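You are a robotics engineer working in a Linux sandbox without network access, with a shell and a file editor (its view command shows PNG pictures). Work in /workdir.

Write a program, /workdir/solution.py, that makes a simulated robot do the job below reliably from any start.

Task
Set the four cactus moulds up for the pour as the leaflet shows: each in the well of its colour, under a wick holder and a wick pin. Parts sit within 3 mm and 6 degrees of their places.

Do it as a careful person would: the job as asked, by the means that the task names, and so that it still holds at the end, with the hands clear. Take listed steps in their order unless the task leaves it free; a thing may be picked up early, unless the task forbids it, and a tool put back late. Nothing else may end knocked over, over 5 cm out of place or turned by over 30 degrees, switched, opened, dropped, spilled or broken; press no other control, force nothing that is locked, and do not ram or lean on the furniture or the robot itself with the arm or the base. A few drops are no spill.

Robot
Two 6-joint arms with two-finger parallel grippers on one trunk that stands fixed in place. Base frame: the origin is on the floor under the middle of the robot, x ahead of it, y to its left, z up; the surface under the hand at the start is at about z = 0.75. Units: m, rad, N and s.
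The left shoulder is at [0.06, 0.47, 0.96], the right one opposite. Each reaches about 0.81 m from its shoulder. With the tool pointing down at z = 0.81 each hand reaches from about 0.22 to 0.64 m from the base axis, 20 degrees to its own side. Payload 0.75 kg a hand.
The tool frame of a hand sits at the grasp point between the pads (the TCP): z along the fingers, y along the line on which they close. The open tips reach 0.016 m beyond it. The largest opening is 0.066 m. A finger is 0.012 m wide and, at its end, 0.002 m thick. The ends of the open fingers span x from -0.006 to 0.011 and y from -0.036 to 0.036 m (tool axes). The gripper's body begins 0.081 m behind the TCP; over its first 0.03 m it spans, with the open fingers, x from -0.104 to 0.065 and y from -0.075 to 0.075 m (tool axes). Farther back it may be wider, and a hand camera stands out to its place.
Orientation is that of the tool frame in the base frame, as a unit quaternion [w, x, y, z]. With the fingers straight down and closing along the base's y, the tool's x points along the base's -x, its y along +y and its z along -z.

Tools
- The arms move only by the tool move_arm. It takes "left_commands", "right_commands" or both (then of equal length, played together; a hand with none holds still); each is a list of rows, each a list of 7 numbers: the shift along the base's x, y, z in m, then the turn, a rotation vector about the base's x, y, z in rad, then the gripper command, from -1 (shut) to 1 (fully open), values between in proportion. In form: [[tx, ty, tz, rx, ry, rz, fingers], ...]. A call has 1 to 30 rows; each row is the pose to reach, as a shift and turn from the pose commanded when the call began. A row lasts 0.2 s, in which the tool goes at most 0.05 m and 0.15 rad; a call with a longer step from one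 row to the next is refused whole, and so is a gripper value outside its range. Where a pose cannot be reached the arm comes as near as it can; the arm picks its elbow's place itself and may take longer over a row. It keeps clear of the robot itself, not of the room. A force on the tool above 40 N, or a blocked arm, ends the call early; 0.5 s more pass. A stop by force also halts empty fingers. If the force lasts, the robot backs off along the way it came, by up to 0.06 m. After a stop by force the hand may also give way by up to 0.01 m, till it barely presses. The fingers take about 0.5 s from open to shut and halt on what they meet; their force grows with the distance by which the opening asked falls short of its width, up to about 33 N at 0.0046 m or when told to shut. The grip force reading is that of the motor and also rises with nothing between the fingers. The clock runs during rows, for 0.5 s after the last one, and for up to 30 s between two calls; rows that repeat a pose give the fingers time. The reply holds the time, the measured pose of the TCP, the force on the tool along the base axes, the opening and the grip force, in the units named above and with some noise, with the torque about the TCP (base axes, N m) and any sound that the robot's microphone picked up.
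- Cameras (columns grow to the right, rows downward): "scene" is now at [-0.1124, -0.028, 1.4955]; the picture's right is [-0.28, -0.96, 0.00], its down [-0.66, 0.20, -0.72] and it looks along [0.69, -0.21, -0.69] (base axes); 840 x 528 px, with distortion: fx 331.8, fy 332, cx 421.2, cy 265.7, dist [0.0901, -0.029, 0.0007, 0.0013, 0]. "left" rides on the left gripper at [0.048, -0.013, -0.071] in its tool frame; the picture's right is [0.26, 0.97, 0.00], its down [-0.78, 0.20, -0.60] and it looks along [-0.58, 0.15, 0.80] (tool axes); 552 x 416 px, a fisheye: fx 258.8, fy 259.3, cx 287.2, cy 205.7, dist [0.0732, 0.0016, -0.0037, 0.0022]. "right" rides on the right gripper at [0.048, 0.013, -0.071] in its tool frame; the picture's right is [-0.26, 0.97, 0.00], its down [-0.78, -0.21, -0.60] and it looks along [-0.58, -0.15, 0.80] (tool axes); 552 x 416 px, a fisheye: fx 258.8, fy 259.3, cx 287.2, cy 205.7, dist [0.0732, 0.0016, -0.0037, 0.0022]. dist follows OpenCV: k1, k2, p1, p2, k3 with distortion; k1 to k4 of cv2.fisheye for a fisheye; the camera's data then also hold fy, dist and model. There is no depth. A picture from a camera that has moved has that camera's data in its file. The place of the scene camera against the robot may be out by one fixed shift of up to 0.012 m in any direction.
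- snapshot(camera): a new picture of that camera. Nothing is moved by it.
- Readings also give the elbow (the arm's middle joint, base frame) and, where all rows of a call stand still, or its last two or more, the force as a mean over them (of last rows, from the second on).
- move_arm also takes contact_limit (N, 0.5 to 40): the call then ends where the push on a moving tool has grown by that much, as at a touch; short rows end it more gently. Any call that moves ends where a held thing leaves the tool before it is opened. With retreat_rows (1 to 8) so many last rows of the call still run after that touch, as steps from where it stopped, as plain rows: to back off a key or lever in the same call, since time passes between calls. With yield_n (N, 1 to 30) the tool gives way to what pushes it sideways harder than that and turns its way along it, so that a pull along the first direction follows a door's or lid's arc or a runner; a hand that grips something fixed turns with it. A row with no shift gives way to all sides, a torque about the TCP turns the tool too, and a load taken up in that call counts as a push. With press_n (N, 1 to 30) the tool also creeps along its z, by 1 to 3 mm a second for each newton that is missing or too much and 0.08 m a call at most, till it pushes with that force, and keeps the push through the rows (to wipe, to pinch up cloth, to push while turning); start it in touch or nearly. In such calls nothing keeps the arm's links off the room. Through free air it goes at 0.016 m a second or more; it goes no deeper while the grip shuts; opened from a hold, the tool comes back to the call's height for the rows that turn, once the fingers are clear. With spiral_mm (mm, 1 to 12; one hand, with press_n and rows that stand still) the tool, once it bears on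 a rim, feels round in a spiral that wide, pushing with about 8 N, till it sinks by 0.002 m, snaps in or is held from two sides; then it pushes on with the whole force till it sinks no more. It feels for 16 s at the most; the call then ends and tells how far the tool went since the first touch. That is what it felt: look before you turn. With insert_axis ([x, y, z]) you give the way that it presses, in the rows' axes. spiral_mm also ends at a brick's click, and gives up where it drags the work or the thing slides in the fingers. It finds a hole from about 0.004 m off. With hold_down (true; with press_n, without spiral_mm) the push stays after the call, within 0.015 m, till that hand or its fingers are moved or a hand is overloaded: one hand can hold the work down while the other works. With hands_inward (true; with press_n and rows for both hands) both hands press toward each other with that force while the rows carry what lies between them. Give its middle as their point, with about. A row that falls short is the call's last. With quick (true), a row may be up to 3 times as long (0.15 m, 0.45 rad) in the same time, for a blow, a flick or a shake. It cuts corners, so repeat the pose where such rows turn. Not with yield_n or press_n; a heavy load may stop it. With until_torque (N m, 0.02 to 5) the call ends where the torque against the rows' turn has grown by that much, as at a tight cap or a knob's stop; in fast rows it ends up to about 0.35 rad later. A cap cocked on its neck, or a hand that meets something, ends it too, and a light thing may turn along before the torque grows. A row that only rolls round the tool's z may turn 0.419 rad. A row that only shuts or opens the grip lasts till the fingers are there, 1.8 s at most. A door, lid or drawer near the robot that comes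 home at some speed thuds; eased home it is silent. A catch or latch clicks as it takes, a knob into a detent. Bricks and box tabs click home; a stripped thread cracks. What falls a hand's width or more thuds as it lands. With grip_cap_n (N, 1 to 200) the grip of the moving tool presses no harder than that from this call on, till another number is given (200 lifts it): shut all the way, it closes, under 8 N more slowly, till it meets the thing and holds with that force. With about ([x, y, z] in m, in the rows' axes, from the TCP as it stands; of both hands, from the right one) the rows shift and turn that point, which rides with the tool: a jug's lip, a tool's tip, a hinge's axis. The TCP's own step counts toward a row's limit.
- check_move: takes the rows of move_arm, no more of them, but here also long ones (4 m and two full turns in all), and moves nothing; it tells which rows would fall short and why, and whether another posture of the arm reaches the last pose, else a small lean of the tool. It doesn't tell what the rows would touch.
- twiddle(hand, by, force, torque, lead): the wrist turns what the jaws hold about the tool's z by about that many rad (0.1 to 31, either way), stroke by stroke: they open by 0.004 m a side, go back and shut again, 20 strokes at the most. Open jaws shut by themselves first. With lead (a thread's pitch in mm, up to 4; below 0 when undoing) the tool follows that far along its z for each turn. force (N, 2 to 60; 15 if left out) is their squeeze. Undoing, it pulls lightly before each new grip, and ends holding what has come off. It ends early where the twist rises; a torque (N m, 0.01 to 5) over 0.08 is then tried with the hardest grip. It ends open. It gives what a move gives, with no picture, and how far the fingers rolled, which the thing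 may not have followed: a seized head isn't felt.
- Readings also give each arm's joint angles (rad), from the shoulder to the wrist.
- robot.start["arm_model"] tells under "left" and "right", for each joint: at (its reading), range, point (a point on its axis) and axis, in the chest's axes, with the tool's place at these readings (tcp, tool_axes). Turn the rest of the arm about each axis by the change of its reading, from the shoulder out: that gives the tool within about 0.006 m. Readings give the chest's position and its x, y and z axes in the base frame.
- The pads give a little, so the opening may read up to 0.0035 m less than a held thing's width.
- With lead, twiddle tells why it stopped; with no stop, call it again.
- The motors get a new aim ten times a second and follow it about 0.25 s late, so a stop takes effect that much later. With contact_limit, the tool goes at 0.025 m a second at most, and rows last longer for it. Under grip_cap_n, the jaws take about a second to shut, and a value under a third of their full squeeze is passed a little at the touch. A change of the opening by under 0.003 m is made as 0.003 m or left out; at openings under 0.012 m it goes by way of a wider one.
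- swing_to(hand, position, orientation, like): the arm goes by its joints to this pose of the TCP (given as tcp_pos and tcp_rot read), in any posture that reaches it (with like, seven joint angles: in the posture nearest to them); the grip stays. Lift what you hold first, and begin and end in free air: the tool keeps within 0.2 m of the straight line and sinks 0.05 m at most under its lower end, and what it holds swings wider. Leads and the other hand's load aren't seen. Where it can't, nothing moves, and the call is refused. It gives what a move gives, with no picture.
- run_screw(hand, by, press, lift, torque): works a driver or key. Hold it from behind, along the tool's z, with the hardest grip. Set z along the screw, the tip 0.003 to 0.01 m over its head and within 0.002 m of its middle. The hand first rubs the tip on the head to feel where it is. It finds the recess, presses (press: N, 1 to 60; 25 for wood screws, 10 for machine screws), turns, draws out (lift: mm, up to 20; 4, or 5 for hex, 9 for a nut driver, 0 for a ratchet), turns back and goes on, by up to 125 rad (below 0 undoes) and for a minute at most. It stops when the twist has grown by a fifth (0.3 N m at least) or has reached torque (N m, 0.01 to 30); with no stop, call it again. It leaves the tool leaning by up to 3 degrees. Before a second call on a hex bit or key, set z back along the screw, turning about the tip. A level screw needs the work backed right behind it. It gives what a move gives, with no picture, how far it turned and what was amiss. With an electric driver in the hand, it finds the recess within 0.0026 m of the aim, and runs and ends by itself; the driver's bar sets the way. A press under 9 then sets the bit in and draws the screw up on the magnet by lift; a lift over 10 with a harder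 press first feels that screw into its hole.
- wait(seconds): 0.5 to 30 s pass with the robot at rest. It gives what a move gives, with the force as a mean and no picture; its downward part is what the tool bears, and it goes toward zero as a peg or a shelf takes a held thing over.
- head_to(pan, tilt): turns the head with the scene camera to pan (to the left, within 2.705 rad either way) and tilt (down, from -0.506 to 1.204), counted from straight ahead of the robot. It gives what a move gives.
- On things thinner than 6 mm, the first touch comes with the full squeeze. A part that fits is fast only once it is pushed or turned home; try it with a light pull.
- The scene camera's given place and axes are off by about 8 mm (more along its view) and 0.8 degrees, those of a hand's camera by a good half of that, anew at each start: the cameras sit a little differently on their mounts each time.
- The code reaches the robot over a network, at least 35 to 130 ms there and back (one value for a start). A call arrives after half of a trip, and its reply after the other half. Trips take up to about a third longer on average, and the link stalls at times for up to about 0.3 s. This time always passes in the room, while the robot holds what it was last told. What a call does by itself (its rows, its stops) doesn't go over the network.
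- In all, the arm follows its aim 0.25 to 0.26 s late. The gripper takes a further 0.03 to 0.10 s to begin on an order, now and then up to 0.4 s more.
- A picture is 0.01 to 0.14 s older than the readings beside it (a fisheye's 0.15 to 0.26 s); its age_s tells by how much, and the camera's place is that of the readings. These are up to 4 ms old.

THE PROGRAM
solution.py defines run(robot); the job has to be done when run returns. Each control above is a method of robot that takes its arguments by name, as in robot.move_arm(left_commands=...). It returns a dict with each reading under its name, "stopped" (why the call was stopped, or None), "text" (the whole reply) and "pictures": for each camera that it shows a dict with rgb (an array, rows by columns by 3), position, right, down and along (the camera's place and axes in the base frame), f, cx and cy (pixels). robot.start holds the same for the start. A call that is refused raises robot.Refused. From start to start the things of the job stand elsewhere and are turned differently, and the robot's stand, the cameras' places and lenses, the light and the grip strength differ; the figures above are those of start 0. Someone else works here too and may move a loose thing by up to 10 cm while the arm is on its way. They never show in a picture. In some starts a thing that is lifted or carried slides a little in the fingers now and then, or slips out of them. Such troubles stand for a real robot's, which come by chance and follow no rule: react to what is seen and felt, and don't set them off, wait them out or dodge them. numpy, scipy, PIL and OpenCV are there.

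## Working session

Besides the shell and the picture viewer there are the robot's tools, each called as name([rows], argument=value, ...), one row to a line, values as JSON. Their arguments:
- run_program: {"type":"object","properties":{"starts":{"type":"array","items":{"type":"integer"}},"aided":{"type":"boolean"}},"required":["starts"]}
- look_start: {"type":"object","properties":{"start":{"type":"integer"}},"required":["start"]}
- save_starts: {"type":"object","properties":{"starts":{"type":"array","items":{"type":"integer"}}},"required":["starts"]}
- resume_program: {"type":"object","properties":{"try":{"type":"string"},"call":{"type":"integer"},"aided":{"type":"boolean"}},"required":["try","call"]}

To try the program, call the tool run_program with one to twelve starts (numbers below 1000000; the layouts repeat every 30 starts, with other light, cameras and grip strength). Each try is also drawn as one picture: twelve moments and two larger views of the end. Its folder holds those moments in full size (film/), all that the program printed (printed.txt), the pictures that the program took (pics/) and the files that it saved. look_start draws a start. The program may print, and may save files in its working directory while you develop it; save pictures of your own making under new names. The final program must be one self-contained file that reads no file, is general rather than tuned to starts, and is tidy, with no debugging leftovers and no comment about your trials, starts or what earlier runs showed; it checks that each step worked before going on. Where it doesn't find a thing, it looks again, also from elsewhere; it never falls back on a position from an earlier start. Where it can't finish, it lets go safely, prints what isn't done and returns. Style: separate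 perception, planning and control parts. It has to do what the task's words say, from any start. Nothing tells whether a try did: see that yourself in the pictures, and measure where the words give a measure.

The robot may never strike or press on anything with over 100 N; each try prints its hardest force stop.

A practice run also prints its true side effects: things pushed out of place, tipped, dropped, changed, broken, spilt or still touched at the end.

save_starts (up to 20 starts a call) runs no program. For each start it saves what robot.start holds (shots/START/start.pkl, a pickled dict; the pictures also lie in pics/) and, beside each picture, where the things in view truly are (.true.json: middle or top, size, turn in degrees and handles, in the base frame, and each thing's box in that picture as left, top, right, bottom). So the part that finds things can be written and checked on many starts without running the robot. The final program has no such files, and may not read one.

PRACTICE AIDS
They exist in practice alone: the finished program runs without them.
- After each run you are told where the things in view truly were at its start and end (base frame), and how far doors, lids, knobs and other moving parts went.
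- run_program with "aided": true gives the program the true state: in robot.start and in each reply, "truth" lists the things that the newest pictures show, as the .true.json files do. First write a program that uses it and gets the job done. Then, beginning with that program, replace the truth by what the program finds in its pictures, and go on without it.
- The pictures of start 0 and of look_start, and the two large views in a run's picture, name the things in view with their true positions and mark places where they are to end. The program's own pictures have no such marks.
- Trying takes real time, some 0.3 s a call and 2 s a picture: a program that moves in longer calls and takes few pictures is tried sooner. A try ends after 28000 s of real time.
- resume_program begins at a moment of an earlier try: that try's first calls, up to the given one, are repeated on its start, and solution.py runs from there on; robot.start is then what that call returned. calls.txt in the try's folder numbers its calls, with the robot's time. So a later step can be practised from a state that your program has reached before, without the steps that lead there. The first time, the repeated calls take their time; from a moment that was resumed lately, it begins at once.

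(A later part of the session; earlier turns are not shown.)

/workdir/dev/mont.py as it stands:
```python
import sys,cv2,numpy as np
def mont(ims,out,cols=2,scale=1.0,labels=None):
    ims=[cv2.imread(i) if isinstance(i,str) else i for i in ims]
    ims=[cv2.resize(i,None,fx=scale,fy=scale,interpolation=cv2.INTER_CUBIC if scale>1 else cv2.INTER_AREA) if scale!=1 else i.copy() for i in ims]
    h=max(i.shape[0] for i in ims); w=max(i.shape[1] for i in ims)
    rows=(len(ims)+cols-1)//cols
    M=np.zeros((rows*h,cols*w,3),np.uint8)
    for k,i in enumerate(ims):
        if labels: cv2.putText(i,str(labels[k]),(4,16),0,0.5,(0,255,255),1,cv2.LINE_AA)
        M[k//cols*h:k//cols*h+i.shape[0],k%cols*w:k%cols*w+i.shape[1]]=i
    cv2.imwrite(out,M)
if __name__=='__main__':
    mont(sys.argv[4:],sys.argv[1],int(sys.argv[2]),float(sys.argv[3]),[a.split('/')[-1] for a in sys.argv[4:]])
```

```bash
cd /workdir; cat > dev/kin.py <<'EOF'
import numpy as np
from scipy.spatial.transform import Rotation as Rot
J=[0,1,3,4,5,6]
def q2R(q): return Rot.from_quat([q[1],q[2],q[3],q[0]]).as_matrix()
def rotv(v):
    a=np.linalg.norm(v)
    if a<1e-12: return np.eye(3)
    k=v/a; K=np.array([[0,-k[2],k[1]],[k[2],0,-k[0]],[-k[1],k[0],0]])
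    return np.eye(3)+np.sin(a)*K+(1-np.cos(a))*K@K
def logR(R): return Rot.from_matrix(R).as_rotvec()
class Kin:
    def __init__(s,m,chest=np.array([0,0,0.96])):
        s.q0=np.array(m['at'])[J]; s.pt=np.array(m['point'])[J]+chest; s.ax=np.array(m['axis'])[J]; s.ax/=np.linalg.norm(s.ax,axis=1)[:,None]
        s.tcp=np.array(m['tcp'])+chest; s.R=Rot.from_matrix(np.array(m['tool_axes']).T).as_matrix(); s.rng=np.array(m['range'])[J]
    def fk(s,q,jac=False):
        R=np.eye(3); t=np.zeros(3); P=[];A=[]
        for i in range(6):
            P.append(R@s.pt[i]+t); A.append(R@s.ax[i])
            Ri=rotv(s.ax[i]*(q[i]-s.q0[i])); t=t+R@(s.pt[i]-Ri@s.pt[i]); R=R@Ri
        p=R@s.tcp+t
        if jac:
            P=np.array(P);A=np.array(A)
            return p,R@s.R,np.vstack([np.cross(A,p-P).T,A.T])
        return p,R@s.R
    def ik(s,p,R,q):
        q=np.array(q,float)
        for i in range(30):
            pp,RR,Jm=s.fk(q,True); e=np.r_[p-pp,logR(R@RR.T)]
            if np.abs(e).max()<1e-7: break
            d=np.linalg.solve(Jm.T@Jm+1e-8*np.eye(6),Jm.T@e); q+=d*min(1,0.3/np.abs(d).max())
        return q
EOF
python3 -c "
import sys; sys.path.insert(0,'dev')
from kin import *
import pickle
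np.set_printoptions(precision=1,suppress=True,linewidth=200)
L=pickle.load(open('runs/005_start0/log.pkl','rb'))
K=Kin(L[0]['arm_model']['right'])
print([k for k in L[4].keys()])
for e in L[1:]:
    if 'pic' in e: continue
    if e['tag'].startswith('small') and e['tag'].endswith('wait'): continue
    qa=np.array(e['right_joint angles'])[J]
    p=np.array(e['right_tcp_pos']); R=q2R(e['right_tcp_rot'])
    qm=K.ik(p,R,qa); qc=K.ik(e['P'],e['R'],qa)
    print('%-12s'%e['tag'],e['t'],(e['P']-L[1]['P'])*1e3,'err',(p-e['P'])*1e3,'dq mrad',(qm-qc)*1e3, 'F',e['right_force'])
" | cut -c1-170
```

```text
['stopped', 'text', 'taken', 'truth', 'tag', 'pic', 'cam', 'P', 'R']
swing        1.5 [0. 0. 0.] err [ -1.9  -2.6 -16.2] dq mrad [-0.3 32.6  0.8 -2.2  1.9  4.5] F [4.5, 4.2, -0.1]
still        2.5 [0. 0. 0.] err [ -2.   -2.7 -16.1] dq mrad [-0.9 31.1  3.1 -0.7 -0.3  5.3] F [3.2, 4.1, -0.5]
still wait   3.5 [0. 0. 0.] err [ -2.1  -2.7 -16. ] dq mrad [-0.8 30.7  3.4 -0.7 -0.2  5.5] F [4.5, 3.1, -0.8]
big0         4.6 [30.  0.  0.] err [-3.8 -3.  -6.8] dq mrad [ 0.9  1.8 20.5 -1.  -5.3  7.2] F [-3.6, -3.3, -0.4]
big0 wait    5.7 [30.  0.  0.] err [-3.7 -2.9 -6.7] dq mrad [ 1.4  1.1 21.4 -2.4 -7.   8.1] F [-3.1, -3.4, 0.0]
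big0         6.7 [-0.  0.  0.] err [ -4.7  -0.4 -16.5] dq mrad [ 6.3 30.4  5.7 -0.6 -2.2  2.5] F [4.2, 3.6, -2.0]
big0 wait    7.8 [-0.  0.  0.] err [ -4.7  -0.5 -16.5] dq mrad [ 6.2 30.2  6.2 -0.6 -2.4  2.4] F [3.8, 3.5, -0.7]
big0         8.8 [-30.   0.   0.] err [ -3.3  -1.1 -15.6] dq mrad [ 4.3 32.2  1.8 -2.1 -0.   1.1] F [3.8, 2.5, 0.2]
big0 wait    9.9 [-30.   0.   0.] err [ -3.4  -1.2 -15.6] dq mrad [ 4.3 31.8  2.6 -2.1 -0.4  1.1] F [2.2, 3.1, -1.4]
big0         10.9 [-0.  0.  0.] err [-3.9 -4.6 -7.3] dq mrad [ -0.6  -1.1  27.8  -1.8 -11.2   6. ] F [-3.4, -3.7, -1.0]
big0 wait    12.0 [-0.  0.  0.] err [-3.8 -4.5 -7.2] dq mrad [ -0.6  -2.7  30.1  -1.8 -14.7   6. ] F [-3.0, -2.4, -0.6]
big1         13.1 [-0. 30.  0.] err [-5.1 -1.9 -8.8] dq mrad [  5.1   2.8  25.6  -1.1 -12.9  -0.6] F [-3.3, -3.0, -0.6]
big1 wait    14.1 [-0. 30.  0.] err [-5.  -1.9 -8.7] dq mrad [  4.9   2.9  25.1  -1.1 -12.4  -0.8] F [-3.2, -2.5, 0.6]
big1         15.2 [-0.  0.  0.] err [ -2.1  -2.1 -16.7] dq mrad [ 0.7 32.   3.6 -2.1 -3.1  5.4] F [3.6, 3.7, -1.0]
big1 wait    16.3 [-0.  0.  0.] err [ -2.2  -2.2 -16.7] dq mrad [ 0.7 31.5  4.4 -2.1 -3.5  5.4] F [3.1, 4.2, 0.4]
big1         17.3 [ -0. -30.   0.] err [ -2.4  -1.  -15.6] dq mrad [ 2.7 34.  -1.4 -2.3  1.2  5.6] F [4.3, 2.9, 0.0]
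big1 wait    18.4 [ -0. -30.   0.] err [ -2.5  -1.1 -15.5] dq mrad [ 2.7 33.4 -0.7 -2.3  1.2  5.5] F [3.5, 2.8, -0.7]
big1         19.4 [-0.  0.  0.] err [-4.2 -1.5 -7.9] dq mrad [ 4.4  6.  17.5 -1.8 -8.   1. ] F [-3.0, -2.3, -0.3]
big1 wait    20.5 [-0.  0.  0.] err [-4.  -1.4 -7.8] dq mrad [ 4.3  6.6 16.1 -1.8 -7.2  0.9] F [-3.0, -3.9, -0.3]
big2         21.6 [-0.  0. 30.] err [ -4.7  -2.5 -21.5] dq mrad [ 3.9 33.7 17.6 -2.3 -7.4  0.5] F [-0.5, -0.6, -2.3]
big2 wait    22.6 [-0.  0. 30.] err [ -4.5  -2.4 -21. ] dq mrad [ 3.2 32.9 17.1 -0.9 -7.6 -0.6] F [0.7, -0.1, -1.0]
big2         23.7 [-0.  0.  0.] err [-1.2 -0.6 -4.5] dq mrad [ 1.4  5.6  6.1 -1.7 -4.7 -0. ] F [0.3, 0.1, 1.2]
big2 wait    24.7 [-0.  0.  0.] err [-1.3 -0.8 -4.8] dq mrad [ 1.3  5.3  7.8 -1.7 -6.  -0.2] F [1.7, 0.6, 0.6]
big2         25.8 [ -0.   0. -30.] err [-1.9 -2.  -4.1] dq mrad [ 0.4  1.4 12.5 -1.7 -6.8  1.1] F [0.4, 1.1, 1.3]
big2 wait    26.9 [ -0.   0. -30.] err [-2.  -2.1 -4.4] dq mrad [ 1.   2.2 12.  -3.3 -5.8  2.3] F [1.3, 1.0, 0.5]
big2         27.9 [-0.  0.  0.] err [ -4.9  -5.3 -22.8] dq mrad [  0.1  33.4  23.3  -2.5 -12.9   0.9] F [-1.0, 0.2, -2.1]
big2 wait    29.0 [-0.  0.  0.] err [ -4.7  -5.2 -22.3] dq mrad [ -0.7  32.5  23.   -1.  -13.1  -0.3] F [0.0, 0.6, -1.2]
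wait5        34.6 [-0.  0.  0.] err [ -4.6  -5.  -19.8] dq mrad [-0.5 29.9 18.6 -1.  -6.1 -0.2] F [0.7, 0.6, 0.2]
small0       35.6 [2. 0. 0.] err [ -3.9  -4.9 -17.1] dq mrad [-1.4 24.5 18.2 -1.  -6.  -1. ] F [-2.5, -1.2, -1.8]
small0       37.7 [4. 0. 0.] err [ -4.   -4.1 -14.2] dq mrad [-0.1 18.5 18.1 -0.9 -5.5  0.2] F [-1.5, -0.9, -1.8]
small0       39.9 [6. 0. 0.] err [ -3.6  -3.7 -11.7] dq mrad [-0.1 15.4 14.7 -0.9 -1.7  0.2] F [-2.2, -2.4, -1.1]
small0       42.0 [8. 0. 0.] err [-4.  -3.  -9.6] dq mrad [ 1.4  9.5 17.3 -0.7 -4.2  1.6] F [-3.1, -3.4, -0.2]
small0       44.1 [10.  0.  0.] err [-3.9 -3.1 -7.7] dq mrad [ 1.1  5.3 18.  -0.7 -3.4  1.3] F [-2.9, -3.5, -0.6]
small0       46.2 [12.  0.  0.] err [-3.8 -3.  -7.8] dq mrad [ 1.1  5.8 17.4 -0.8 -3.3  1.3] F [-3.3, -3.2, -1.2]
small0       48.3 [10.  0.  0.] err [-1.6 -2.9 -7.4] dq mrad [-1.8 11.2  6.5 -0.8  2.1 -1.5] F [-1.2, -1.9, 0.1]
small0       50.5 [8. 0. 0.] err [-0.5 -1.9 -7.4] dq mrad [-1.8 16.3 -2.5 -0.7  5.9 -1.6] F [2.0, 1.5, 0.9]
small0       52.6 [6. 0. 0.] err [-1.4 -2.5 -9.6] dq mrad [-2.  20.2 -1.3  0.5  8.  -4.1] F [2.4, 1.8, 0.1]
small0       54.7 [4. 0. 0.] err [ -0.7  -3.7 -12.1] dq mrad [-4.7 24.1  0.9  0.5  4.8 -4.8] F [3.1, 2.4, 0.6]
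small0       56.8 [2. 0. 0.] err [ -0.9  -3.5 -14.1] dq mrad [-3.5 29.4 -1.1 -1.   5.7 -3.2] F [3.4, 3.2, -0.2]
small0       58.9 [-0.  0.  0.] err [ -0.7  -2.4 -14.6] dq mrad [-2.2 33.1 -5.7 -0.9  6.6 -1.9] F [3.3, 3.3, 0.2]
small0       61.0 [-2.  0.  0.] err [ -1.1  -3.  -16.1] dq mrad [-2.5 36.4 -6.  -0.9  9.1 -2.2] F [4.3, 4.1, -0.6]
small0       63.1 [-4.  0.  0.] err [ -1.9  -3.2 -16.4] dq mrad [-1.7 34.5 -1.3 -0.7  6.4 -1.5] F [3.8, 4.1, -0.3]
small0       65.3 [-6.  0.  0.] err [ -1.6  -2.5 -17. ] dq mrad [-1.2 37.6 -4.5 -0.6  6.5 -1. ] F [4.2, 3.6, -0.7]
small0       67.4 [-8.  0.  0.] err [ -2.3  -2.5 -16.4] dq mrad [-0.2 35.2 -2.3 -0.4  6.6 -0. ] F [3.3, 3.3, -0.1]
small0       69.5 [-10.   0.   0.] err [ -2.5  -3.1 -16.5] dq mrad [-0.8 33.6  1.2 -0.3  4.8 -0.7] F [3.2, 4.0, -1.1]
small0       71.7 [-12.   0.   0.] err [ -1.7  -3.1 -16. ] dq mrad [-2.  34.8 -2.6 -0.3  7.4 -1.9] F [3.7, 2.9, -0.6]
small0       73.8 [-10.   0.   0.] err [ -3.8  -3.1 -15.8] dq mrad [ 1.1 29.6  5.6 -0.3  4.4  1.2] F [0.5, 1.7, -0.5]
small0       76.0 [-8.  0.  0.] err [ -5.1  -3.4 -15.1] dq mrad [ 2.5 23.1 14.3 -0.3 -0.6  2.6] F [-2.3, -0.3, -1.7]
small0       78.1 [-6.  0.  0.] err [ -6.   -3.7 -14.7] dq mrad [ 2.8 18.7 20.3  1.1 -3.6  2.4] F [-1.4, -0.5, -0.9]
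small0       80.3 [-4.  0.  0.] err [ -5.5  -3.9 -12.5] dq mrad [ 1.7 12.8 22.5  1.1 -5.6  1.4] F [-1.7, -1.4, -1.1]
small0       82.4 [-2.  0.  0.] err [-4.9 -2.4 -9.6] dq mrad [ 3.6  9.2 18.2 -0.4 -4.8  3.7] F [-2.5, -3.5, -0.5]
small0       84.5 [-0.  0.  0.] err [-3.6 -3.  -8.6] dq mrad [ 0.8  7.7 17.1 -0.4 -5.   3. ] F [-3.3, -3.2, -0.3]
small1       86.6 [-0.  2.  0.] err [-3.1 -4.4 -7.7] dq mrad [-1.9  4.5 19.4 -0.4 -4.2  0.2] F [-3.8, -2.5, -0.2]
small1       87.6 [-0.  4.  0.] err [-2.4 -4.7 -7.6] dq mrad [-3.3  5.3 17.7 -0.4 -3.2 -3.2] F [-2.7, -3.7, 0.5]
small1       88.6 [-0.  6.  0.] err [-2.2 -4.2 -7.1] dq mrad [-2.9  6.3 14.1 -0.3 -0.6 -2.8] F [-2.7, -3.7, -0.3]
small1       89.6 [-0.  8.  0.] err [-1.8 -4.4 -7.7] dq mrad [-3.7  7.4 14.2 -0.3 -1.9 -3.6] F [-4.0, -3.6, 0.1]
small1       90.5 [-0. 10.  0.] err [-2.7 -3.5 -7.3] dq mrad [-1.1  6.8 13.8 -0.2 -0.8 -3.1] F [-3.2, -2.2, -0.6]
small1       91.5 [-0. 12.  0.] err [-2.5 -4.1 -7.3] dq mrad [-2.3  5.8 15.6 -0.1 -1.6 -2.2] F [-2.7, -2.6, -0.4]
small1       92.5 [-0. 10.  0.] err [-2.5 -2.  -7.3] dq mrad [ 0.7 10.9  6.6 -0.1  2.3  0.8] F [-1.7, -0.7, 0.2]
small1       93.5 [-0.  8.  0.] err [-1.8 -0.8 -7.4] dq mrad [ 1.5 15.7 -1.4 -0.2  5.5  1.5] F [0.8, 1.4, 0.6]
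small1       94.7 [-0.  6.  0.] err [-1.3 -0.4 -8.6] dq mrad [ 1.4 21.3 -6.8 -0.3  8.1  1.5] F [2.0, 1.6, 0.3]
small1       95.6 [-0.  4.  0.] err [ -3.1  -1.2 -12. ] dq mrad [ 1.7 24.9 -0.9  2.5  7.1  0.9] F [2.7, 1.8, -0.4]
small1       96.6 [-0.  2.  0.] err [ -2.8  -0.9 -13.3] dq mrad [ 2.8 27.9 -1.4 -0.5  4.6  3. ] F [2.8, 2.9, -0.1]
small1       97.6 [-0.  0.  0.] err [ -2.8  -0.5 -14.6] dq mrad [ 3.5 32.4 -4.5 -0.6  6.1  5.7] F [2.7, 3.2, 0.6]
small1       98.5 [-0. -2.  0.] err [ -3.   -1.4 -16.1] dq mrad [ 1.9 34.6 -2.8  0.6  6.4  3.7] F [3.6, 3.7, -0.3]
small1       99.5 [-0. -4.  0.] err [ -3.1  -0.1 -16.8] dq mrad [ 4.  38.3 -6.6  0.6  6.5  5.8] F [3.0, 3.0, -1.9]
small1       100.5 [-0. -6.  0.] err [ -2.5  -1.2 -16.8] dq mrad [ 1.6 37.2 -4.6  0.4  5.6  3.5] F [3.9, 3.7, -0.3]
small1       101.5 [-0. -8.  0.] err [ -3.6  -1.  -17. ] dq mrad [ 3.5 35.3 -0.4  0.3  3.2  3.4] F [3.4, 2.9, -0.6]
small1       102.5 [ -0. -10.   0.] err [ -3.3  -1.2 -16.8] dq mrad [ 2.8 37.3 -4.2  0.   8.   2.8] F [3.4, 3.4, -0.2]
small1       103.4 [ -0. -12.   0.] err [ -2.9  -1.6 -16.5] dq mrad [ 1.1 36.1 -3.1  1.4  6.7  0.6] F [4.4, 4.5, -0.2]
small1       104.4 [ -0. -10.   0.] err [ -2.9  -3.6 -16.3] dq mrad [-1.9 31.3  4.4  1.4  4.  -2.4] F [0.6, 1.6, -1.0]
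small1       105.4 [-0. -8.  0.] err [ -3.2  -5.3 -16. ] dq mrad [-3.5 25.4 13.5 -0.  -0.7 -3.5] F [-0.8, -1.8, -1.9]
small1       106.5 [-0. -6.  0.] err [ -2.6  -4.8 -13.7] dq mrad [-3.7 21.1 12.4  0.3 -1.  -3.8] F [-1.4, -1.8, -1.5]
small1       107.5 [-0. -4.  0.] err [ -2.6  -3.8 -11.6] dq mrad [-1.7 17.8 10.5 -0.9 -0.  -3.4] F [-2.9, -3.0, -1.0]
small1       108.5 [-0. -2.  0.] err [ -2.6  -4.  -10.1] dq mrad [-2.6 12.6 14.   0.8 -2.6 -2.9] F [-3.4, -1.5, -0.4]
small1       109.4 [-0.  0.  0.] err [-2.2 -3.9 -7.8] dq mrad [-2.5  8.1 13.7 -0.5 -2.  -2.3] F [-2.6, -3.2, -0.5]
small2       110.4 [-0.  0.  2.] err [-2.6 -3.9 -8.7] dq mrad [-2.4 10.9 11.9  0.9  1.2 -2.7] F [-3.4, -2.9, -0.6]
small2       112.5 [-0.  0.  4.] err [-2.6 -3.8 -9.8] dq mrad [-2.3 14.2 10.1  0.8  2.6 -2.5] F [-2.6, -2.2, -0.9]
small2       114.7 [-0.  0.  6.] err [ -2.7  -3.6 -11. ] dq mrad [-1.2 16.6 10.2 -0.7  1.5 -1. ] F [-2.2, -2.7, -1.1]
small2       116.8 [-0.  0.  8.] err [ -2.6  -3.4 -12.7] dq mrad [-1.7 18.2 13.4  0.8 -4.7 -1.9] F [-0.6, -0.7, -0.9]
small2       119.0 [-0.  0. 10.] err [ -3.2  -4.1 -14.3] dq mrad [-1.8 20.6 14.9  0.7 -3.  -2. ] F [-1.2, -1.9, -2.1]
small2       121.2 [-0.  0. 12.] err [ -3.4  -4.1 -14.9] dq mrad [-0.9 21.5 15.4 -0.8 -3.  -0.7] F [-1.5, -1.6, -1.8]
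small2       123.3 [-0.  0. 10.] err [ -3.1  -3.9 -12.1] dq mrad [-1.7 18.8 10.3  0.7  3.4 -1.9] F [0.6, -1.0, -0.2]
small2       125.4 [-0.  0.  8.] err [-2.6 -3.1 -9.8] dq mrad [-0.6 16.5  6.1 -0.7  5.6 -0.4] F [0.3, -0.2, -0.2]
small2       127.5 [-0.  0.  6.] err [-1.7 -2.4 -7.9] dq mrad [-1.5 15.4  1.2  0.9  7.4 -1.8] F [1.5, 2.1, 0.5]
small2       129.7 [-0.  0.  4.] err [-1.7 -2.5 -7.2] dq mrad [-1.7 12.6  3.7  1.   5.  -2. ] F [1.4, 1.7, 1.1]
small2       131.8 [-0.  0.  2.] err [-1.4 -2.3 -6. ] dq mrad [-1.8 10.6  3.   1.   4.9 -2.1] F [1.1, 1.2, 1.5]
small2       133.9 [-0.  0.  0.] err [-1.  -1.8 -4.5] dq mrad [-1.7  7.2  3.5  1.2  2.1 -2.1] F [0.8, 0.3, 1.4]
small2       136.0 [-0.  0. -2.] err [-0.8 -1.6 -3. ] dq mrad [-1.1  5.5  1.2 -0.3  4.7 -1. ] F [0.3, 0.5, 1.0]
small2       138.1 [-0.  0. -4.] err [-1.1 -1.8 -3.1] dq mrad [-1.   4.4  3.3 -0.3  3.6 -0.9] F [0.5, 0.2, 2.5]
small2       140.2 [-0.  0. -6.] err [-1.  -1.9 -3. ] dq mrad [-1.8  5.3  1.4  1.2  6.  -2.2] F [-0.1, 0.2, 1.6]
small2       142.4 [-0.  0. -8.] err [-0.7 -1.5 -2.3] dq mrad [-1.1  5.2 -0.9 -0.3  7.  -1. ] F [-1.0, 0.7, 2.8]
small2       144.5 [ -0.   0. -10.] err [-0.7 -1.4 -2.8] dq mrad [-1.6  5.2  1.   1.3  3.8 -2. ] F [0.9, 0.4, 0.8]
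small2       146.6 [ -0.   0. -12.] err [-0.4 -1.3 -3.2] dq mrad [-1.2  7.6 -1.8 -0.3  5.6 -1.1] F [1.1, 0.3, 1.1]
small2       148.8 [ -0.   0. -10.] err [-0.9 -1.5 -5.7] dq mrad [-0.8  9.   4.6 -0.3 -2.3 -0.7] F [0.5, 0.9, 0.6]
small2       150.9 [-0.  0. -8.] err [-1.5 -2.1 -8.2] dq mrad [-0.8 13.   6.5 -0.4 -2.5 -0.7] F [-0.7, -0.2, 0.2]
small2       153.0 [-0.  0. -6.] err [ -2.1  -2.6 -10. ] dq mrad [-1.2 17.3  5.5  0.9  1.3 -1.5] F [-0.2, -0.7, -0.7]
small2       155.1 [-0.  0. -4.] err [ -2.5  -3.  -11.9] dq mrad [-1.2 19.6  8.3  0.8 -1.  -1.5] F [-0.9, -0.1, 0.1]
small2       157.2 [-0.  0. -2.] err [ -2.9  -3.4 -13.6] dq mrad [-0.6 22.4  9.4 -0.7 -0.7 -0.4] F [-1.4, -1.4, -0.8]
small2       159.4 [-0.  0.  0.] err [ -3.4  -3.9 -15.1] dq mrad [-1.2 22.7 14.2  0.7 -4.4 -1.5] F [-1.3, -2.1, -0.8]
rot0         161.6 [-0.  0.  0.] err [ -2.   -2.3 -16.2] dq mrad [  3.6  35.2  -4.4 -11.9   7.7  11.4] F [3.0, 3.5, -0.6]
rot0 wait    162.6 [-0.  0.  0.] err [ -2.1  -2.3 -16.1] dq mrad [  3.1  34.   -2.6 -10.2   5.8  10.2] F [3.7, 4.2, 0.2]
rot0         163.7 [-0.  0.  0.] err [-3.1 -3.  -6. ] dq mrad [ 0.7  2.9 16.2 -1.8 -3.6  5.2] F [-4.1, -3.8, 0.1]
rot0 wait    164.7 [-0.  0.  0.] err [-2.9 -2.9 -6.3] dq mrad [ 0.5  4.  15.4 -1.8 -3.9  5.1] F [-2.6, -3.0, -0.3]
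rot0         165.8 [-0.  0.  0.] err [-3.6 -2.8 -7.2] dq mrad [ 0.6  5.2 17.   1.5 -3.7 -0.9] F [-3.1, -2.4, -0.6]
rot0 wait    166.9 [-0.  0.  0.] err [-3.5 -2.7 -7.1] dq mrad [ 0.6  5.6 15.9  1.5 -3.1 -0.9] F [-2.2, -3.4, 0.1]
rot0         167.9 [-0.  0.  0.] err [ -2.2  -2.6 -15.6] dq mrad [ 1.3 34.9 -5.3 -5.3 11.2  3.1] F [4.3, 3.8, -0.4]
rot0 wait    169.0 [-0.  0.  0.] err [ -2.   -2.4 -15.5] dq mrad [ 1.3 33.8 -3.8 -5.3  8.   3.1] F [4.0, 2.4, -0.6]
rot1         170.0 [-0.  0.  0.] err [-3.2 -2.7 -6.8] dq mrad [ 1.7  2.7 19.5 -3.4 -8.4 -0.4] F [-2.8, -4.2, 0.6]
rot1 wait    171.1 [-0.  0.  0.] err [-3.2 -2.5 -6.7] dq mrad [ 1.4  2.1 20.2 -1.9 -9.7 -1.1] F [-3.8, -2.5, 0.2]
rot1         172.2 [-0.  0.  0.] err [ -2.4  -2.5 -16.3] dq mrad [ -2.8  31.9   2.4   6.4   1.2 -10.9] F [3.7, 3.1, -0.7]
rot1 wait    173.2 [-0.  0.  0.] err [ -2.5  -2.6 -16.3] dq mrad [ -2.8  31.4   3.3   6.4   0.8 -10.9] F [3.3, 3.5, 0.0]
rot1         174.3 [-0.  0.  0.] err [ -2.2  -2.8 -16.6] dq mrad [-2.7 33.5  0.2  5.2  3.9 -9.7] F [3.2, 3.9, -1.1]
rot1 wait    175.3 [-0.  0.  0.] err [ -2.3  -2.9 -16.5] dq mrad [-2.7 33.   0.9  5.2  3.8 -9.7] F [2.9, 3.3, 0.1]
rot1         176.4 [-0.  0.  0.] err [-2.6 -3.5 -7.8] dq mrad [-0.8  5.1 18.7 -1.8 -8.3  3.8] F [-2.7, -3.9, 0.5]
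rot1 wait    177.5 [-0.  0.  0.] err [-2.5 -3.3 -7.7] dq mrad [-1.2  4.8 18.9 -0.3 -9.6  2.9] F [-2.6, -2.3, 0.7]
rot2         178.5 [-0.  0.  0.] err [-2.4 -3.2 -7.7] dq mrad [-0.8  7.1 14.9 -1.3 -5.1  3.5] F [-2.0, -1.7, -0.3]
rot2 wait    179.6 [-0.  0.  0.] err [-2.4 -3.1 -7.7] dq mrad [-0.7  7.4 14.5 -1.3 -4.9  3.7] F [-2.0, -1.4, 0.0]
rot2         180.7 [-0.  0.  0.] err [-3.1 -3.5 -7.3] dq mrad [-0.6  6.2 15.1 -0.4 -1.6  1.5] F [-1.0, -0.8, 1.3]
rot2 wait    181.7 [-0.  0.  0.] err [-3.1 -3.4 -7.4] dq mrad [-0.5  6.6 14.9 -0.4 -1.7  1.7] F [-0.2, -0.9, 0.7]
rot2         182.8 [-0.  0.  0.] err [-3.  -3.3 -7.4] dq mrad [ 0.3  7.1 14.  -2.4 -1.2 -0.9] F [-1.1, -2.0, 0.5]
rot2 wait    183.8 [-0.  0.  0.] err [-2.9 -3.2 -7.4] dq mrad [ 0.3  7.6 13.2 -2.4 -0.8 -0.9] F [-1.7, -1.2, 0.8]
rot2         184.9 [-0.  0.  0.] err [-2.8 -3.1 -7.3] dq mrad [-0.5  7.9 12.3 -0.4 -0.3  3.7] F [-1.1, -1.6, 1.0]
rot2 wait    185.9 [-0.  0.  0.] err [-2.7 -3.1 -7.3] dq mrad [-0.6  8.1 11.8 -0.4 -0.2  3.5] F [-1.0, -1.3, 0.7]
away         187.0 [20.  0.  0.] err [-3.3 -2.7 -9.2] dq mrad [ 0.2  8.1 18.   0.6 -7.6  4. ] F [-3.2, -3.4, -1.2]
dither       190.0 [-0.  0.  0.] err [ -2.9  -2.3 -16.1] dq mrad [ 1.  29.8  5.3 -0.8 -1.2 -0.7] F [1.8, 2.5, -1.1]
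away         190.9 [-20.   0.   0.] err [ -3.2  -2.4 -16. ] dq mrad [ 1.7 32.3  2.4 -1.2  3.5 -1.8] F [3.0, 2.5, -0.5]
dither       193.9 [-0.  0.  0.] err [-3.4 -3.  -7.5] dq mrad [ 0.5  6.9 14.7 -0.4 -1.8  2.7] F [-2.8, -2.9, -0.8]
away         194.9 [-0. 20.  0.] err [-3.4 -2.8 -7.9] dq mrad [ 1.4  6.2 16.8 -1.4 -4.6 -2.2] F [-3.2, -3.3, 0.5]
dither       197.9 [-0.  0.  0.] err [ -2.9  -1.6 -15.8] dq mrad [ 1.4 30.1  3.7  0.8 -1.3  3.1] F [2.8, 2.3, -0.8]
away         198.9 [ -0. -20.   0.] err [ -3.5  -2.2 -16.5] dq mrad [ 1.7 32.6  3.6 -0.5  2.   5.8] F [3.4, 3.1, -1.3]
dither       201.8 [-0.  0.  0.] err [-4.3 -2.8 -7.7] dq mrad [ 2.1  5.4 17.9 -0.5 -3.6 -1.7] F [-2.9, -1.6, -0.2]
away         202.8 [-0.  0. 20.] err [ -4.7  -3.2 -17.9] dq mrad [ 2.3 26.7 17.  -0.9 -4.2 -1.5] F [-0.7, -0.9, -1.5]
dither       205.8 [-0.  0.  0.] err [-2.1 -1.3 -6.2] dq mrad [ 1.2 10.5  3.7 -0.4  2.7 -2.7] F [0.0, 0.7, 0.8]
away         206.8 [ -0.   0. -20.] err [-1.2 -1.2 -3.3] dq mrad [ 0.   6.2  1.  -0.3  4.2 -1.9] F [0.3, 0.0, 1.4]
dither       209.8 [-0.  0.  0.] err [ -4.4  -4.4 -17.9] dq mrad [ 0.1 29.4 12.8 -1.   0.2 -1.5] F [-0.5, 0.5, -1.7]
```

```bash
cd /workdir; cat > dev/vis.py <<'EOF'
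import numpy as np, cv2
from scipy.spatial.transform import Rotation as Rot
def pose(R=None,t=(0,0,0)):
    T=np.eye(4); T[:3,3]=t
    if R is not None: T[:3,:3]=R
    return T
def inv(T): return pose(T[:3,:3].T,-T[:3,:3].T@T[:3,3])
def tf(T,P): return np.asarray(P)@T[:3,:3].T+T[:3,3]
def rotv(v): return cv2.Rodrigues(np.asarray(v,float))[0]
def logR(R): return Rot.from_matrix(R).as_rotvec()
def unit(v): return v/np.maximum(np.linalg.norm(v,axis=-1,keepdims=True),1e-12)
class View:
    def __init__(s,pic):
        s.rgb=pic['rgb']; s.f=np.array([pic['f'],pic.get('fy',pic['f'])]); s.c=np.array([pic['cx'],pic['cy']]); s.k=np.array(pic['dist'],float); s.fish=pic['model']=='fisheye'
        s.T=pose(Rot.from_matrix(np.array([pic['right'],pic['down'],pic['along']]).T).as_matrix(),pic['position'])
        s.h,s.w=s.rgb.shape[:2]
        s.img=cv2.GaussianBlur(s.rgb.astype(np.float32),(0,0),0.7)
    def project(s,P):
        P=np.asarray(P,float); k=s.k
        if s.fish:
            r=np.maximum(np.hypot(P[...,0],P[...,1]),1e-12); th=np.minimum(np.arctan2(r,P[...,2]),1.6); t2=th*th
            return P[...,:2]*(th*(1+t2*(k[0]+t2*(k[1]+t2*(k[2]+t2*k[3]))))/r)[...,None]*s.f+s.c
        z=np.maximum(P[...,2],1e-3); x=P[...,0]/z; y=P[...,1]/z; r2=x*x+y*y; q=np.minimum(r2,2.5); g=1+q*(k[0]+q*(k[1]+q*k[4]))
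        return np.stack([x*g+2*k[2]*x*y+k[3]*(q+2*x*x),y*g+k[2]*(q+2*y*y)+2*k[3]*x*y],-1)*s.f+s.c
    def ray(s,uv):
        uv=np.asarray(uv,float); m=(uv-s.c)/s.f; k=s.k
        if s.fish:
            rd=np.maximum(np.linalg.norm(m,axis=-1),1e-9); th=rd.copy()
            for _ in range(12): t2=th*th; th=rd/(1+t2*(k[0]+t2*(k[1]+t2*(k[2]+t2*k[3]))))
            return np.concatenate([m*(np.sin(th)/rd)[...,None],np.cos(th)[...,None]],-1)
        x=m.copy()
        for _ in range(12): x=x+m-(s.project(np.concatenate([x,np.ones(x.shape[:-1]+(1,))],-1))-s.c)/s.f
        return unit(np.concatenate([x,np.ones(x.shape[:-1]+(1,))],-1))
    def sample(s,uv,img=None):
        uv=np.asarray(uv,np.float32); sh=uv.shape[:-1]; u=uv.reshape(sh[0],-1,2)
        return cv2.remap(s.img if img is None else img,u[...,0],u[...,1],cv2.INTER_LINEAR,borderMode=cv2.BORDER_REPLICATE).reshape(sh+(-1,))
def draw(view,uv,scale=2,col=(0,255,0),im=None):
    if im is None: im=cv2.resize(view.rgb[...,::-1],None,fx=scale,fy=scale,interpolation=cv2.INTER_CUBIC)
    for u in np.asarray(uv).reshape(-1,2):
        if np.all(np.abs(u)<5000): cv2.circle(im,(int(((u[0]+.5)*scale-.5)*8),int(((u[1]+.5)*scale-.5)*8)),6,col,-1,cv2.LINE_AA,3)
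    return im
EOF
cat > dev/cal0.py <<'EOF'
import sys; sys.path.insert(0,'dev')
from vis import *
import pickle
from scipy.optimize import least_squares
L=[e for e in pickle.load(open('runs/004_start0/log.pkl','rb')) if 'pic' in e]
V={e['tag']+e['cam'][0]:View(e['pic']) for e in L}
print(list(V))
# hand-picked pixels (in the 1.6x montages)
def px(x,y,col,row,sc=1.6,w=883,h=666): return [(x-col*w+.5)/sc-.5,(y-row*h+.5)/sc-.5]
obs=[]
def add(v,name,*a,**k): obs.append((v,name,px(*a,**k)))
for n,x,y in [('r1',425,188),('r2',587,141),('r3',728,112),('r0',275,243),('pn1',390,112),('pn2',605,54),('pn3',776,31),('pn0',197,193),('pf1',456,301),('pf3',774,210),('tn1',392,108),('tn2',594,52),('tf1',454,290)]: add('standr',n,x,y,0,0)
for n,x,y in [('r1',1311,222),('r2',1520,160),('r3',1685,124),('pn1',1257,128),('pn2',1568,45),('pn0',1011,245),('pf1',1356,379),('pf3',1743,250),('tn1',1261,122),('tn2',1546,45),('tf1',1350,359)]: add('stand lowr',n,x,y,1,0)
for n,x,y in [('r1',475,1004),('pn1',448,974),('pf1',513,1137),('pn2',709,896),('pf0',339,1176),('tn1',446,957),('tf1',508,1118)]: add('stand low nearr',n,x,y,0,1)
for n,x,y in [('r1',1395,1136),('pn1',1386,1161),('pf1',1427,1246),('pf0',1271,1274),('pf2',1588,1197),('tn1',1381,1137),('tf1',1421,1226)]: add('stand sider',n,x,y,1,1)
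views=sorted({o[0] for o in obs})
def pt(n,p):
    pitch,px_,zb,zt=p
    y=(int(n[-1])-1.5)*pitch
    if n[0]=='r': return [0,y,zb]
    return [px_*(-1 if n[1]=='n' else 1),y,0.06 if n[0]=='p' else zt]
S=np.array([0.415,-0.07,0.759])
def res(x):
    r=[]
    for i,v in enumerate(views):
        d=x[4+6*i:10+6*i]; T=V[v].T@pose(rotv(d[:3]),d[3:])
        for o in obs:
            if o[0]==v: r+=list(V[v].project(tf(inv(T),S+pt(o[1],x[:4])))-o[2])
        r+=list(d[3:]*10)
    r.append((x[0]-0.08)*1e4)
    return np.array(r)
x=least_squares(res,np.r_[0.08,0.04,0.016,0.05,np.zeros(6*len(views))],loss='soft_l1').x
print(x[:4]); print(np.round(x[4:].reshape(-1,6)*[57.3,57.3,57.3,1e3,1e3,1e3],1)); print(np.std(res(x)))
EOF
python3 dev/cal0.py
```

```text
['over holders highr', 'holdersr', 'holders lowr', 'pinsr', 'pins lowr', 'standr', 'stand lowr', 'stand low nearr', 'stand sider', 'mouldsl', 'mould lowl', 'standl', 'stand farl', 's']
[0.07999999 0.04097167 0.02100736 0.04960989]
[[ 1.7  1.8  4.8  2.6 -3.2 -1.8]
 [ 1.9  2.4  4.6  0.7 -1.1 -2.2]
 [ 2.9  0.9  4.7  3.8 -0.2 -3.2]
 [ 2.   3.1  4.4 -0.7 -2.  -2.8]]
0.43736343067967315
```

```bash
cd /workdir; cat > dev/edges.py <<'EOF'
from vis import *
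Z=np.array([0,0,1.])
def circle(c,r,n,a0=0,a1=2*np.pi):
    a=a0+(a1-a0)*(np.arange(n)+.5)/n; o=np.stack([np.cos(a),np.sin(a),0*a],1)
    return np.array(c)+r*o,np.cross(Z,o),o
def seg(a,b,n,o):
    a=np.array(a,float);b=np.array(b,float); t=(np.arange(n)[:,None]+.5)/n
    return a+(b-a)*t,np.tile(unit(b-a),(n,1)),np.tile(np.array(o,float),(n,1))
def rect(c,hx,hy,nx,ny,ins=0.0):
    x,y,z=c; L=[]
    for s in(-1,1):
        L.append(seg([x-hx+ins,y+s*hy,z],[x+hx-ins,y+s*hy,z],nx,[0,s,0])); L.append(seg([x+s*hx,y-hy+ins,z],[x+s*hx,y+hy-ins,z],ny,[s,0,0]))
    return tuple(np.vstack(a) for a in zip(*L))
def sil(c,r,z0,z1,n,eye):
    d=np.array([eye[0]-c[0],eye[1]-c[1],0]); D=max(np.linalg.norm(d),r*1.01); d=unit(d); t=np.cross(Z,d); L=[]
    for s in(-1,1):
        o=d*r/D+s*t*np.sqrt(1-(r/D)**2); p=np.array([c[0],c[1],0])+r*o
        L.append(seg(p+Z*z0,p+Z*z1,n,o))
    return tuple(np.vstack(a) for a in zip(*L))
def hid_box(P,eye,lo,hi):
    d=eye-P; d=np.where(np.abs(d)<1e-9,1e-9,d); a=(np.array(lo)-P)/d; b=(np.array(hi)-P)/d
    t0=np.minimum(a,b).max(1); t1=np.maximum(a,b).min(1)
    return (t1>np.maximum(t0,0))&(t0<1)
def search(view,uv,n,half,step=0.5):
    o=np.arange(-half-1,half+1.01,step); t=np.stack([-n[:,1],n[:,0]],1)
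    prof=sum(view.sample(uv[:,None]+o[None,:,None]*n[:,None]+k*t[:,None]) for k in(-1,0,1))/3
    g=np.linalg.norm(prof[:,2:]-prof[:,:-2],axis=2); o=o[1:-1]
    i=np.argmax(g[:,1:-1],1)+1; r=np.arange(len(i)); a,b,c=g[r,i-1],g[r,i],g[r,i+1]
    ok=(b>=a)&(b>=c)&(b>5)
    return o[i]+step*0.5*np.clip((a-c)/np.minimum(a-2*b+c,-1e-6),-1,1),ok,b
def normals(view,T,P,D,O):
    uv=view.project(tf(T,P)); t=unit(view.project(tf(T,P+D*1e-4))-uv); n=np.stack([t[:,1],-t[:,0]],1)
    n*=np.sign(np.sum(n*(view.project(tf(T,P+O*1e-4))-uv),1)+1e-12)[:,None]
    return uv,n
EOF
cat > dev/cal1.py <<'EOF'
exec(open('dev/cal0.py').read())
from edges import *
par=dict(pitch=0.08,px=0.041,zb=0.021,zt=0.05,ro=0.0325,ri=0.0285,rw=0.0265,zw=0.006,hp=0.007,rp=0.0017,hx=0.054,hy=0.165,
  hz=0.017,hh=0.041,hr=0.0035,hm=0.003,hw=0.007,hl=0.056,
  bz=0.048,bx=-0.13,by=-0.245,bhx=0.012,bhy=0.09,pr=0.007)
fixed={'hy'}
names=[k for k in par if k not in fixed]
def model(p,eye):
    G={}
    def add(g,e): G.setdefault(g,[]).append(e)
    for i in range(4):
        y=(i-1.5)*p['pitch']
        add('ro',circle([0,y,p['zb']],p['ro'],48)); add('ri',circle([0,y,p['zb']],p['ri'],48))
        add('rw',circle([0,y,p['zb']],p['rw'],48)); add('bot',circle([0,y,p['zw']],p['rw'],48))
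        for s in(-1,1):
            add('post',rect([s*p['px'],y,p['zt']],p['hp'],p['hp'],4,4,0.001))
            add('peg',sil([s*p['px'],y],p['rp'],p['zt']+0.002,p['zt']+0.008,3,eye))
        y=-0.21-0.04*i
        for s in(-1,1):
            add('hole',circle([s*p['hh'],y,p['hz']],p['hr'],12))
            add('hedge',seg([-0.048,y+s*p['hw'],p['hz']],[0.048,y+s*p['hw'],p['hz']],16,[0,s,0]))
            add('hend',circle([s*(p['hl']-p['hw']),y,p['hz']],p['hw'],6,-np.pi/2+(s<0)*np.pi,np.pi/2+(s<0)*np.pi))
        add('mid',circle([0,y,p['hz']],p['hm'],12))
        add('pin',sil([-0.13,-0.17-0.05*i],p['pr'],0.05,0.06,4,eye))
    add('out',rect([0,0,p['zb']],p['hx'],p['hy'],20,60,0.008))
    add('block',rect([p['bx'],p['by'],p['bz']],p['bhx'],p['bhy'],4,30,0.003))
    P,D,O=(np.vstack([e[k] for g in G for e in G[g]]) for k in range(3))
    return P,D,O,np.concatenate([[g]*len(e[0]) for g in G for e in G[g]])
def visible(p,P,g,eye):
    ok=np.ones(len(P),bool)
    for i in range(4):
        y=(i-1.5)*p['pitch']
        for s in(-1,1): ok&=~(hid_box(P,eye,[s*p['px']-.008,y-.008,0],[s*p['px']+.008,y+.008,p['zt']])&(P[:,2]<0.04))
        m=(g=='bot')&(np.abs(P[:,1]-y)<0.04); q=P+(eye-P)*((p['zb']-P[:,2])/(eye[2]-P[:,2]))[:,None]
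        ok&=~(m&(np.hypot(q[:,0],q[:,1]-y)>p['rw']-0.003))
        m=(g=='rw')&(np.abs(P[:,1]-y)<0.04)
        ok&=~(m&(np.sum(unit(P[:,:2]-[0,y])*unit(eye-P)[:,:2],1)>-0.1))
    return ok
T0={v:inv(pose(None,S))@V[v].T@pose(rotv(x[4+6*i:7+6*i]),x[7+6*i:10+6*i]) for i,v in enumerate(views)}
man={'holdersr':[([-.041,-.21,.017],px(1398,61,1,0)),([0,-.21,.017],px(1428,179,1,0)),([.041,-.21,.017],px(1449,275,1,0)),([-.041,-.33,.017],px(1073,195,1,0)),([.041,-.29,.017],px(1263,335,1,0)),([0,-.12,.021],px(1645,124,1,0))],
'over holders highr':[([-.041,-.21,.017],px(480,103,0,0)),([.041,-.21,.017],px(514,231,0,0)),([-.041,-.33,.017],px(283,176,0,0)),([.041,-.33,.017],px(341,288,0,0)),([0,-.12,.021],px(640,134,0,0)),([0,.04,.021],px(828,98,0,0))],
'holders lowr':[([-.041,-.21,.017],px(543,713,0,1)),([.041,-.21,.017],px(597,979,0,1)),([-.041,-.33,.017],px(140,889,0,1)),([.041,-.29,.017],px(373,1049,0,1)),([0,-.25,.017],px(441,909,0,1))],
'pins lowr':[([-.041,-.21,.017],px(1399,1050,1,1)),([.041,-.21,.017],px(1430,1141,1,1)),([0,-.33,.017],px(1219,1153,1,1)),([-.13,-.22,.063],px(1314,944,1,1)),([-.13,-.32,.063],px(1043,1046,1,1))]}
for v,o in man.items():
    P=np.array([a for a,b in o]); U=np.array([b for a,b in o]); T=inv(pose(None,S))@V[v].T
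    d=least_squares(lambda d:(V[v].project(tf(inv(T@pose(rotv(d[:3]),d[3:])),P))-U).ravel(),np.zeros(6)); print(v,np.round(d.x*[57.3,57.3,57.3,1e3,1e3,1e3],1),np.std(d.fun)); d=d.x
    T0[v]=T@pose(rotv(d[:3]),d[3:])
views=list(T0)
for half in (4,3,2,1.5,1.5):
    M={}
    for v in views:
        eye=T0[v][:3,3]; P,D,O,g=model(par,eye); uv,n=normals(V[v],inv(T0[v]),P,D,O)
        fm=cv2.dilate(cv2.morphologyEx((V[v].img.max(2)<62).astype(np.uint8),cv2.MORPH_OPEN,np.ones((35,35),np.uint8)),np.ones((21,21),np.uint8))
        o,ok,st=search(V[v],uv,n,half); ok&=visible(par,P,g,eye)&(uv>6).all(1)&(uv<[545,409]).all(1)&(V[v].sample(uv[:,None],fm.astype(np.float32))[:,0,0]<.1)&(np.linalg.norm(uv-V[v].c,axis=1)<285)
        M[v]=(ok,uv+o[:,None]*n,n,eye,g)
    def res(x,split=False):
        p=dict(par); p.update(zip(names,x)); r=[]
        for i,v in enumerate(views):
            d=x[len(names)+6*i:][:6]; ok,e,n,eye,g=M[v]; P=model(p,eye)[0]
            r.append(np.sum((V[v].project(tf(inv(T0[v]@pose(rotv(d[:3]),d[3:])),P[ok]))-e[ok])*n[ok],1))
        r.append([(p['hz']-0.0168)*1e4])
        return np.concatenate(r)
    sol=least_squares(res,np.r_[[par[k] for k in names],np.zeros(6*len(views))],loss='cauchy',f_scale=0.4,x_scale=1e-3,max_nfev=8); x=sol.x
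    par.update(zip(names,x))
    for i,v in enumerate(views): d=x[len(names)+6*i:][:6]; T0[v]=T0[v]@pose(rotv(d[:3]),d[3:])
    print(half,{k:round(float(v)*1e3,2) for k,v in par.items()},np.median(np.abs(sol.fun)))
gg=np.concatenate([M[v][4][M[v][0]] for v in views])
print({g:(int((gg==g).sum()),round(float(np.median(np.abs(sol.fun[:-1][gg==g]))),2)) for g in set(gg)})
pickle.dump((par,T0),open('dev/cal1.pkl','wb'))
from mont import mont
ims=[]
for v in ['stand lowr','stand sider','holders lowr','pins lowr']:
    P=model(par,T0[v][:3,3])[0]; ims.append(draw(V[v],V[v].project(tf(inv(T0[v]),P[M[v][0]])),2)[:650])
mont(ims,'v/a.png',2,0.85)
EOF
time python3 dev/cal1.py 2>&1 | tail -11
```

```text
0.43736343067967315
holdersr [ 1.1  2.6  5.9 -1.6  0.3  2.6] 0.3494975518042453
over holders highr [-0.3  3.1  5.   0.3 -7.2 -0.5] 0.15716701428427507
holders lowr [ 0.7  1.7  5.6 -0.2 -0.7  2.9] 0.14987174512337043
pins lowr [ 1.8  1.6  5.5  3.1 -1.  -1.2] 0.17499484565617685
4 {'pitch': 79.87, 'px': 41.22, 'zb': 22.66, 'zt': 49.0, 'ro': 31.7, 'ri': 28.22, 'rw': 26.45, 'zw': 8.44, 'hp': 6.82, 'rp': 1.72, 'hx': 53.78, 'hy': 165.0, 'hz': 17.4, 'hh': 40.91, 'hr': 3.25, 'hm': 2.74, 'hw': 6.86, 'hl': 55.55, 'bz': 48.44, 'bx': -131.54, 'by': -245.22, 'bhx': 13.64, 'bhy': 90.04, 'pr': 6.63} 0.43200624556469697
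3 {'pitch': 79.96, 'px': 40.91, 'zb': -67.67, 'zt': -41.37, 'ro': 31.75, 'ri': 28.12, 'rw': 28.08, 'zw': -84.53, 'hp': 6.82, 'rp': 1.71, 'hx': 53.63, 'hy': 165.0, 'hz': -73.07, 'hh': 40.89, 'hr': 3.22, 'hm': 2.75, 'hw': 6.89, 'hl': 55.49, 'bz': -42.64, 'bx': -131.64, 'by': -248.78, 'bhx': 13.67, 'bhy': 93.38, 'pr': 87.45} 0.22143966410290894
2 {'pitch': 80.02, 'px': 40.91, 'zb': -67.46, 'zt': -41.37, 'ro': 31.8, 'ri': 28.13, 'rw': 28.1, 'zw': -84.3, 'hp': 6.82, 'rp': 1.71, 'hx': 53.72, 'hy': 165.0, 'hz': -73.03, 'hh': 40.94, 'hr': 3.22, 'hm': 2.74, 'hw': 6.88, 'hl': 55.49, 'bz': -43.44, 'bx': -131.56, 'by': -248.84, 'bhx': 13.74, 'bhy': 93.98, 'pr': 65.76} 0.17393922047178983
1.5 {'pitch': 80.02, 'px': 40.91, 'zb': -67.46, 'zt': -41.37, 'ro': 31.8, 'ri': 28.13, 'rw': 28.1, 'zw': -84.3, 'hp': 6.82, 'rp': 1.71, 'hx': 53.73, 'hy': 165.0, 'hz': -73.02, 'hh': 40.95, 'hr': 3.22, 'hm': 2.73, 'hw': 6.88, 'hl': 55.49, 'bz': -43.45, 'bx': -131.64, 'by': -248.85, 'bhx': 13.82, 'bhy': 93.97, 'pr': 65.84} 0.16973678230107692
1.5 {'pitch': 80.03, 'px': 40.91, 'zb': -65.85, 'zt': -41.37, 'ro': 31.81, 'ri': 28.13, 'rw': 28.1, 'zw': -82.68, 'hp': 6.82, 'rp': 1.71, 'hx': 53.75, 'hy': 165.0, 'hz': -71.37, 'hh': 40.98, 'hr': 3.22, 'hm': 2.73, 'hw': 6.88, 'hl': 55.51, 'bz': -41.9, 'bx': -131.73, 'by': -248.9, 'bhx': 13.86, 'bhy': 93.94, 'pr': 65.78} 0.16889810427832147
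{np.str_('block'): (48, 0.11), np.str_('ro'): (693, 0.1), np.str_('rw'): (354, 0.08), np.str_('mid'): (273, 0.2), np.str_('hole'): (544, 0.24), np.str_('bot'): (278, 0.6), np.str_('ri'): (707, 0.09), np.str_('out'): (464, 0.42), np.str_('hedge'): (712, 0.23), np.str_('hend'): (230, 0.27), np.str_('pin'): (6, 0.09)}
real	0m44.792s
user	0m46.774s
sys	0m0.148s
```

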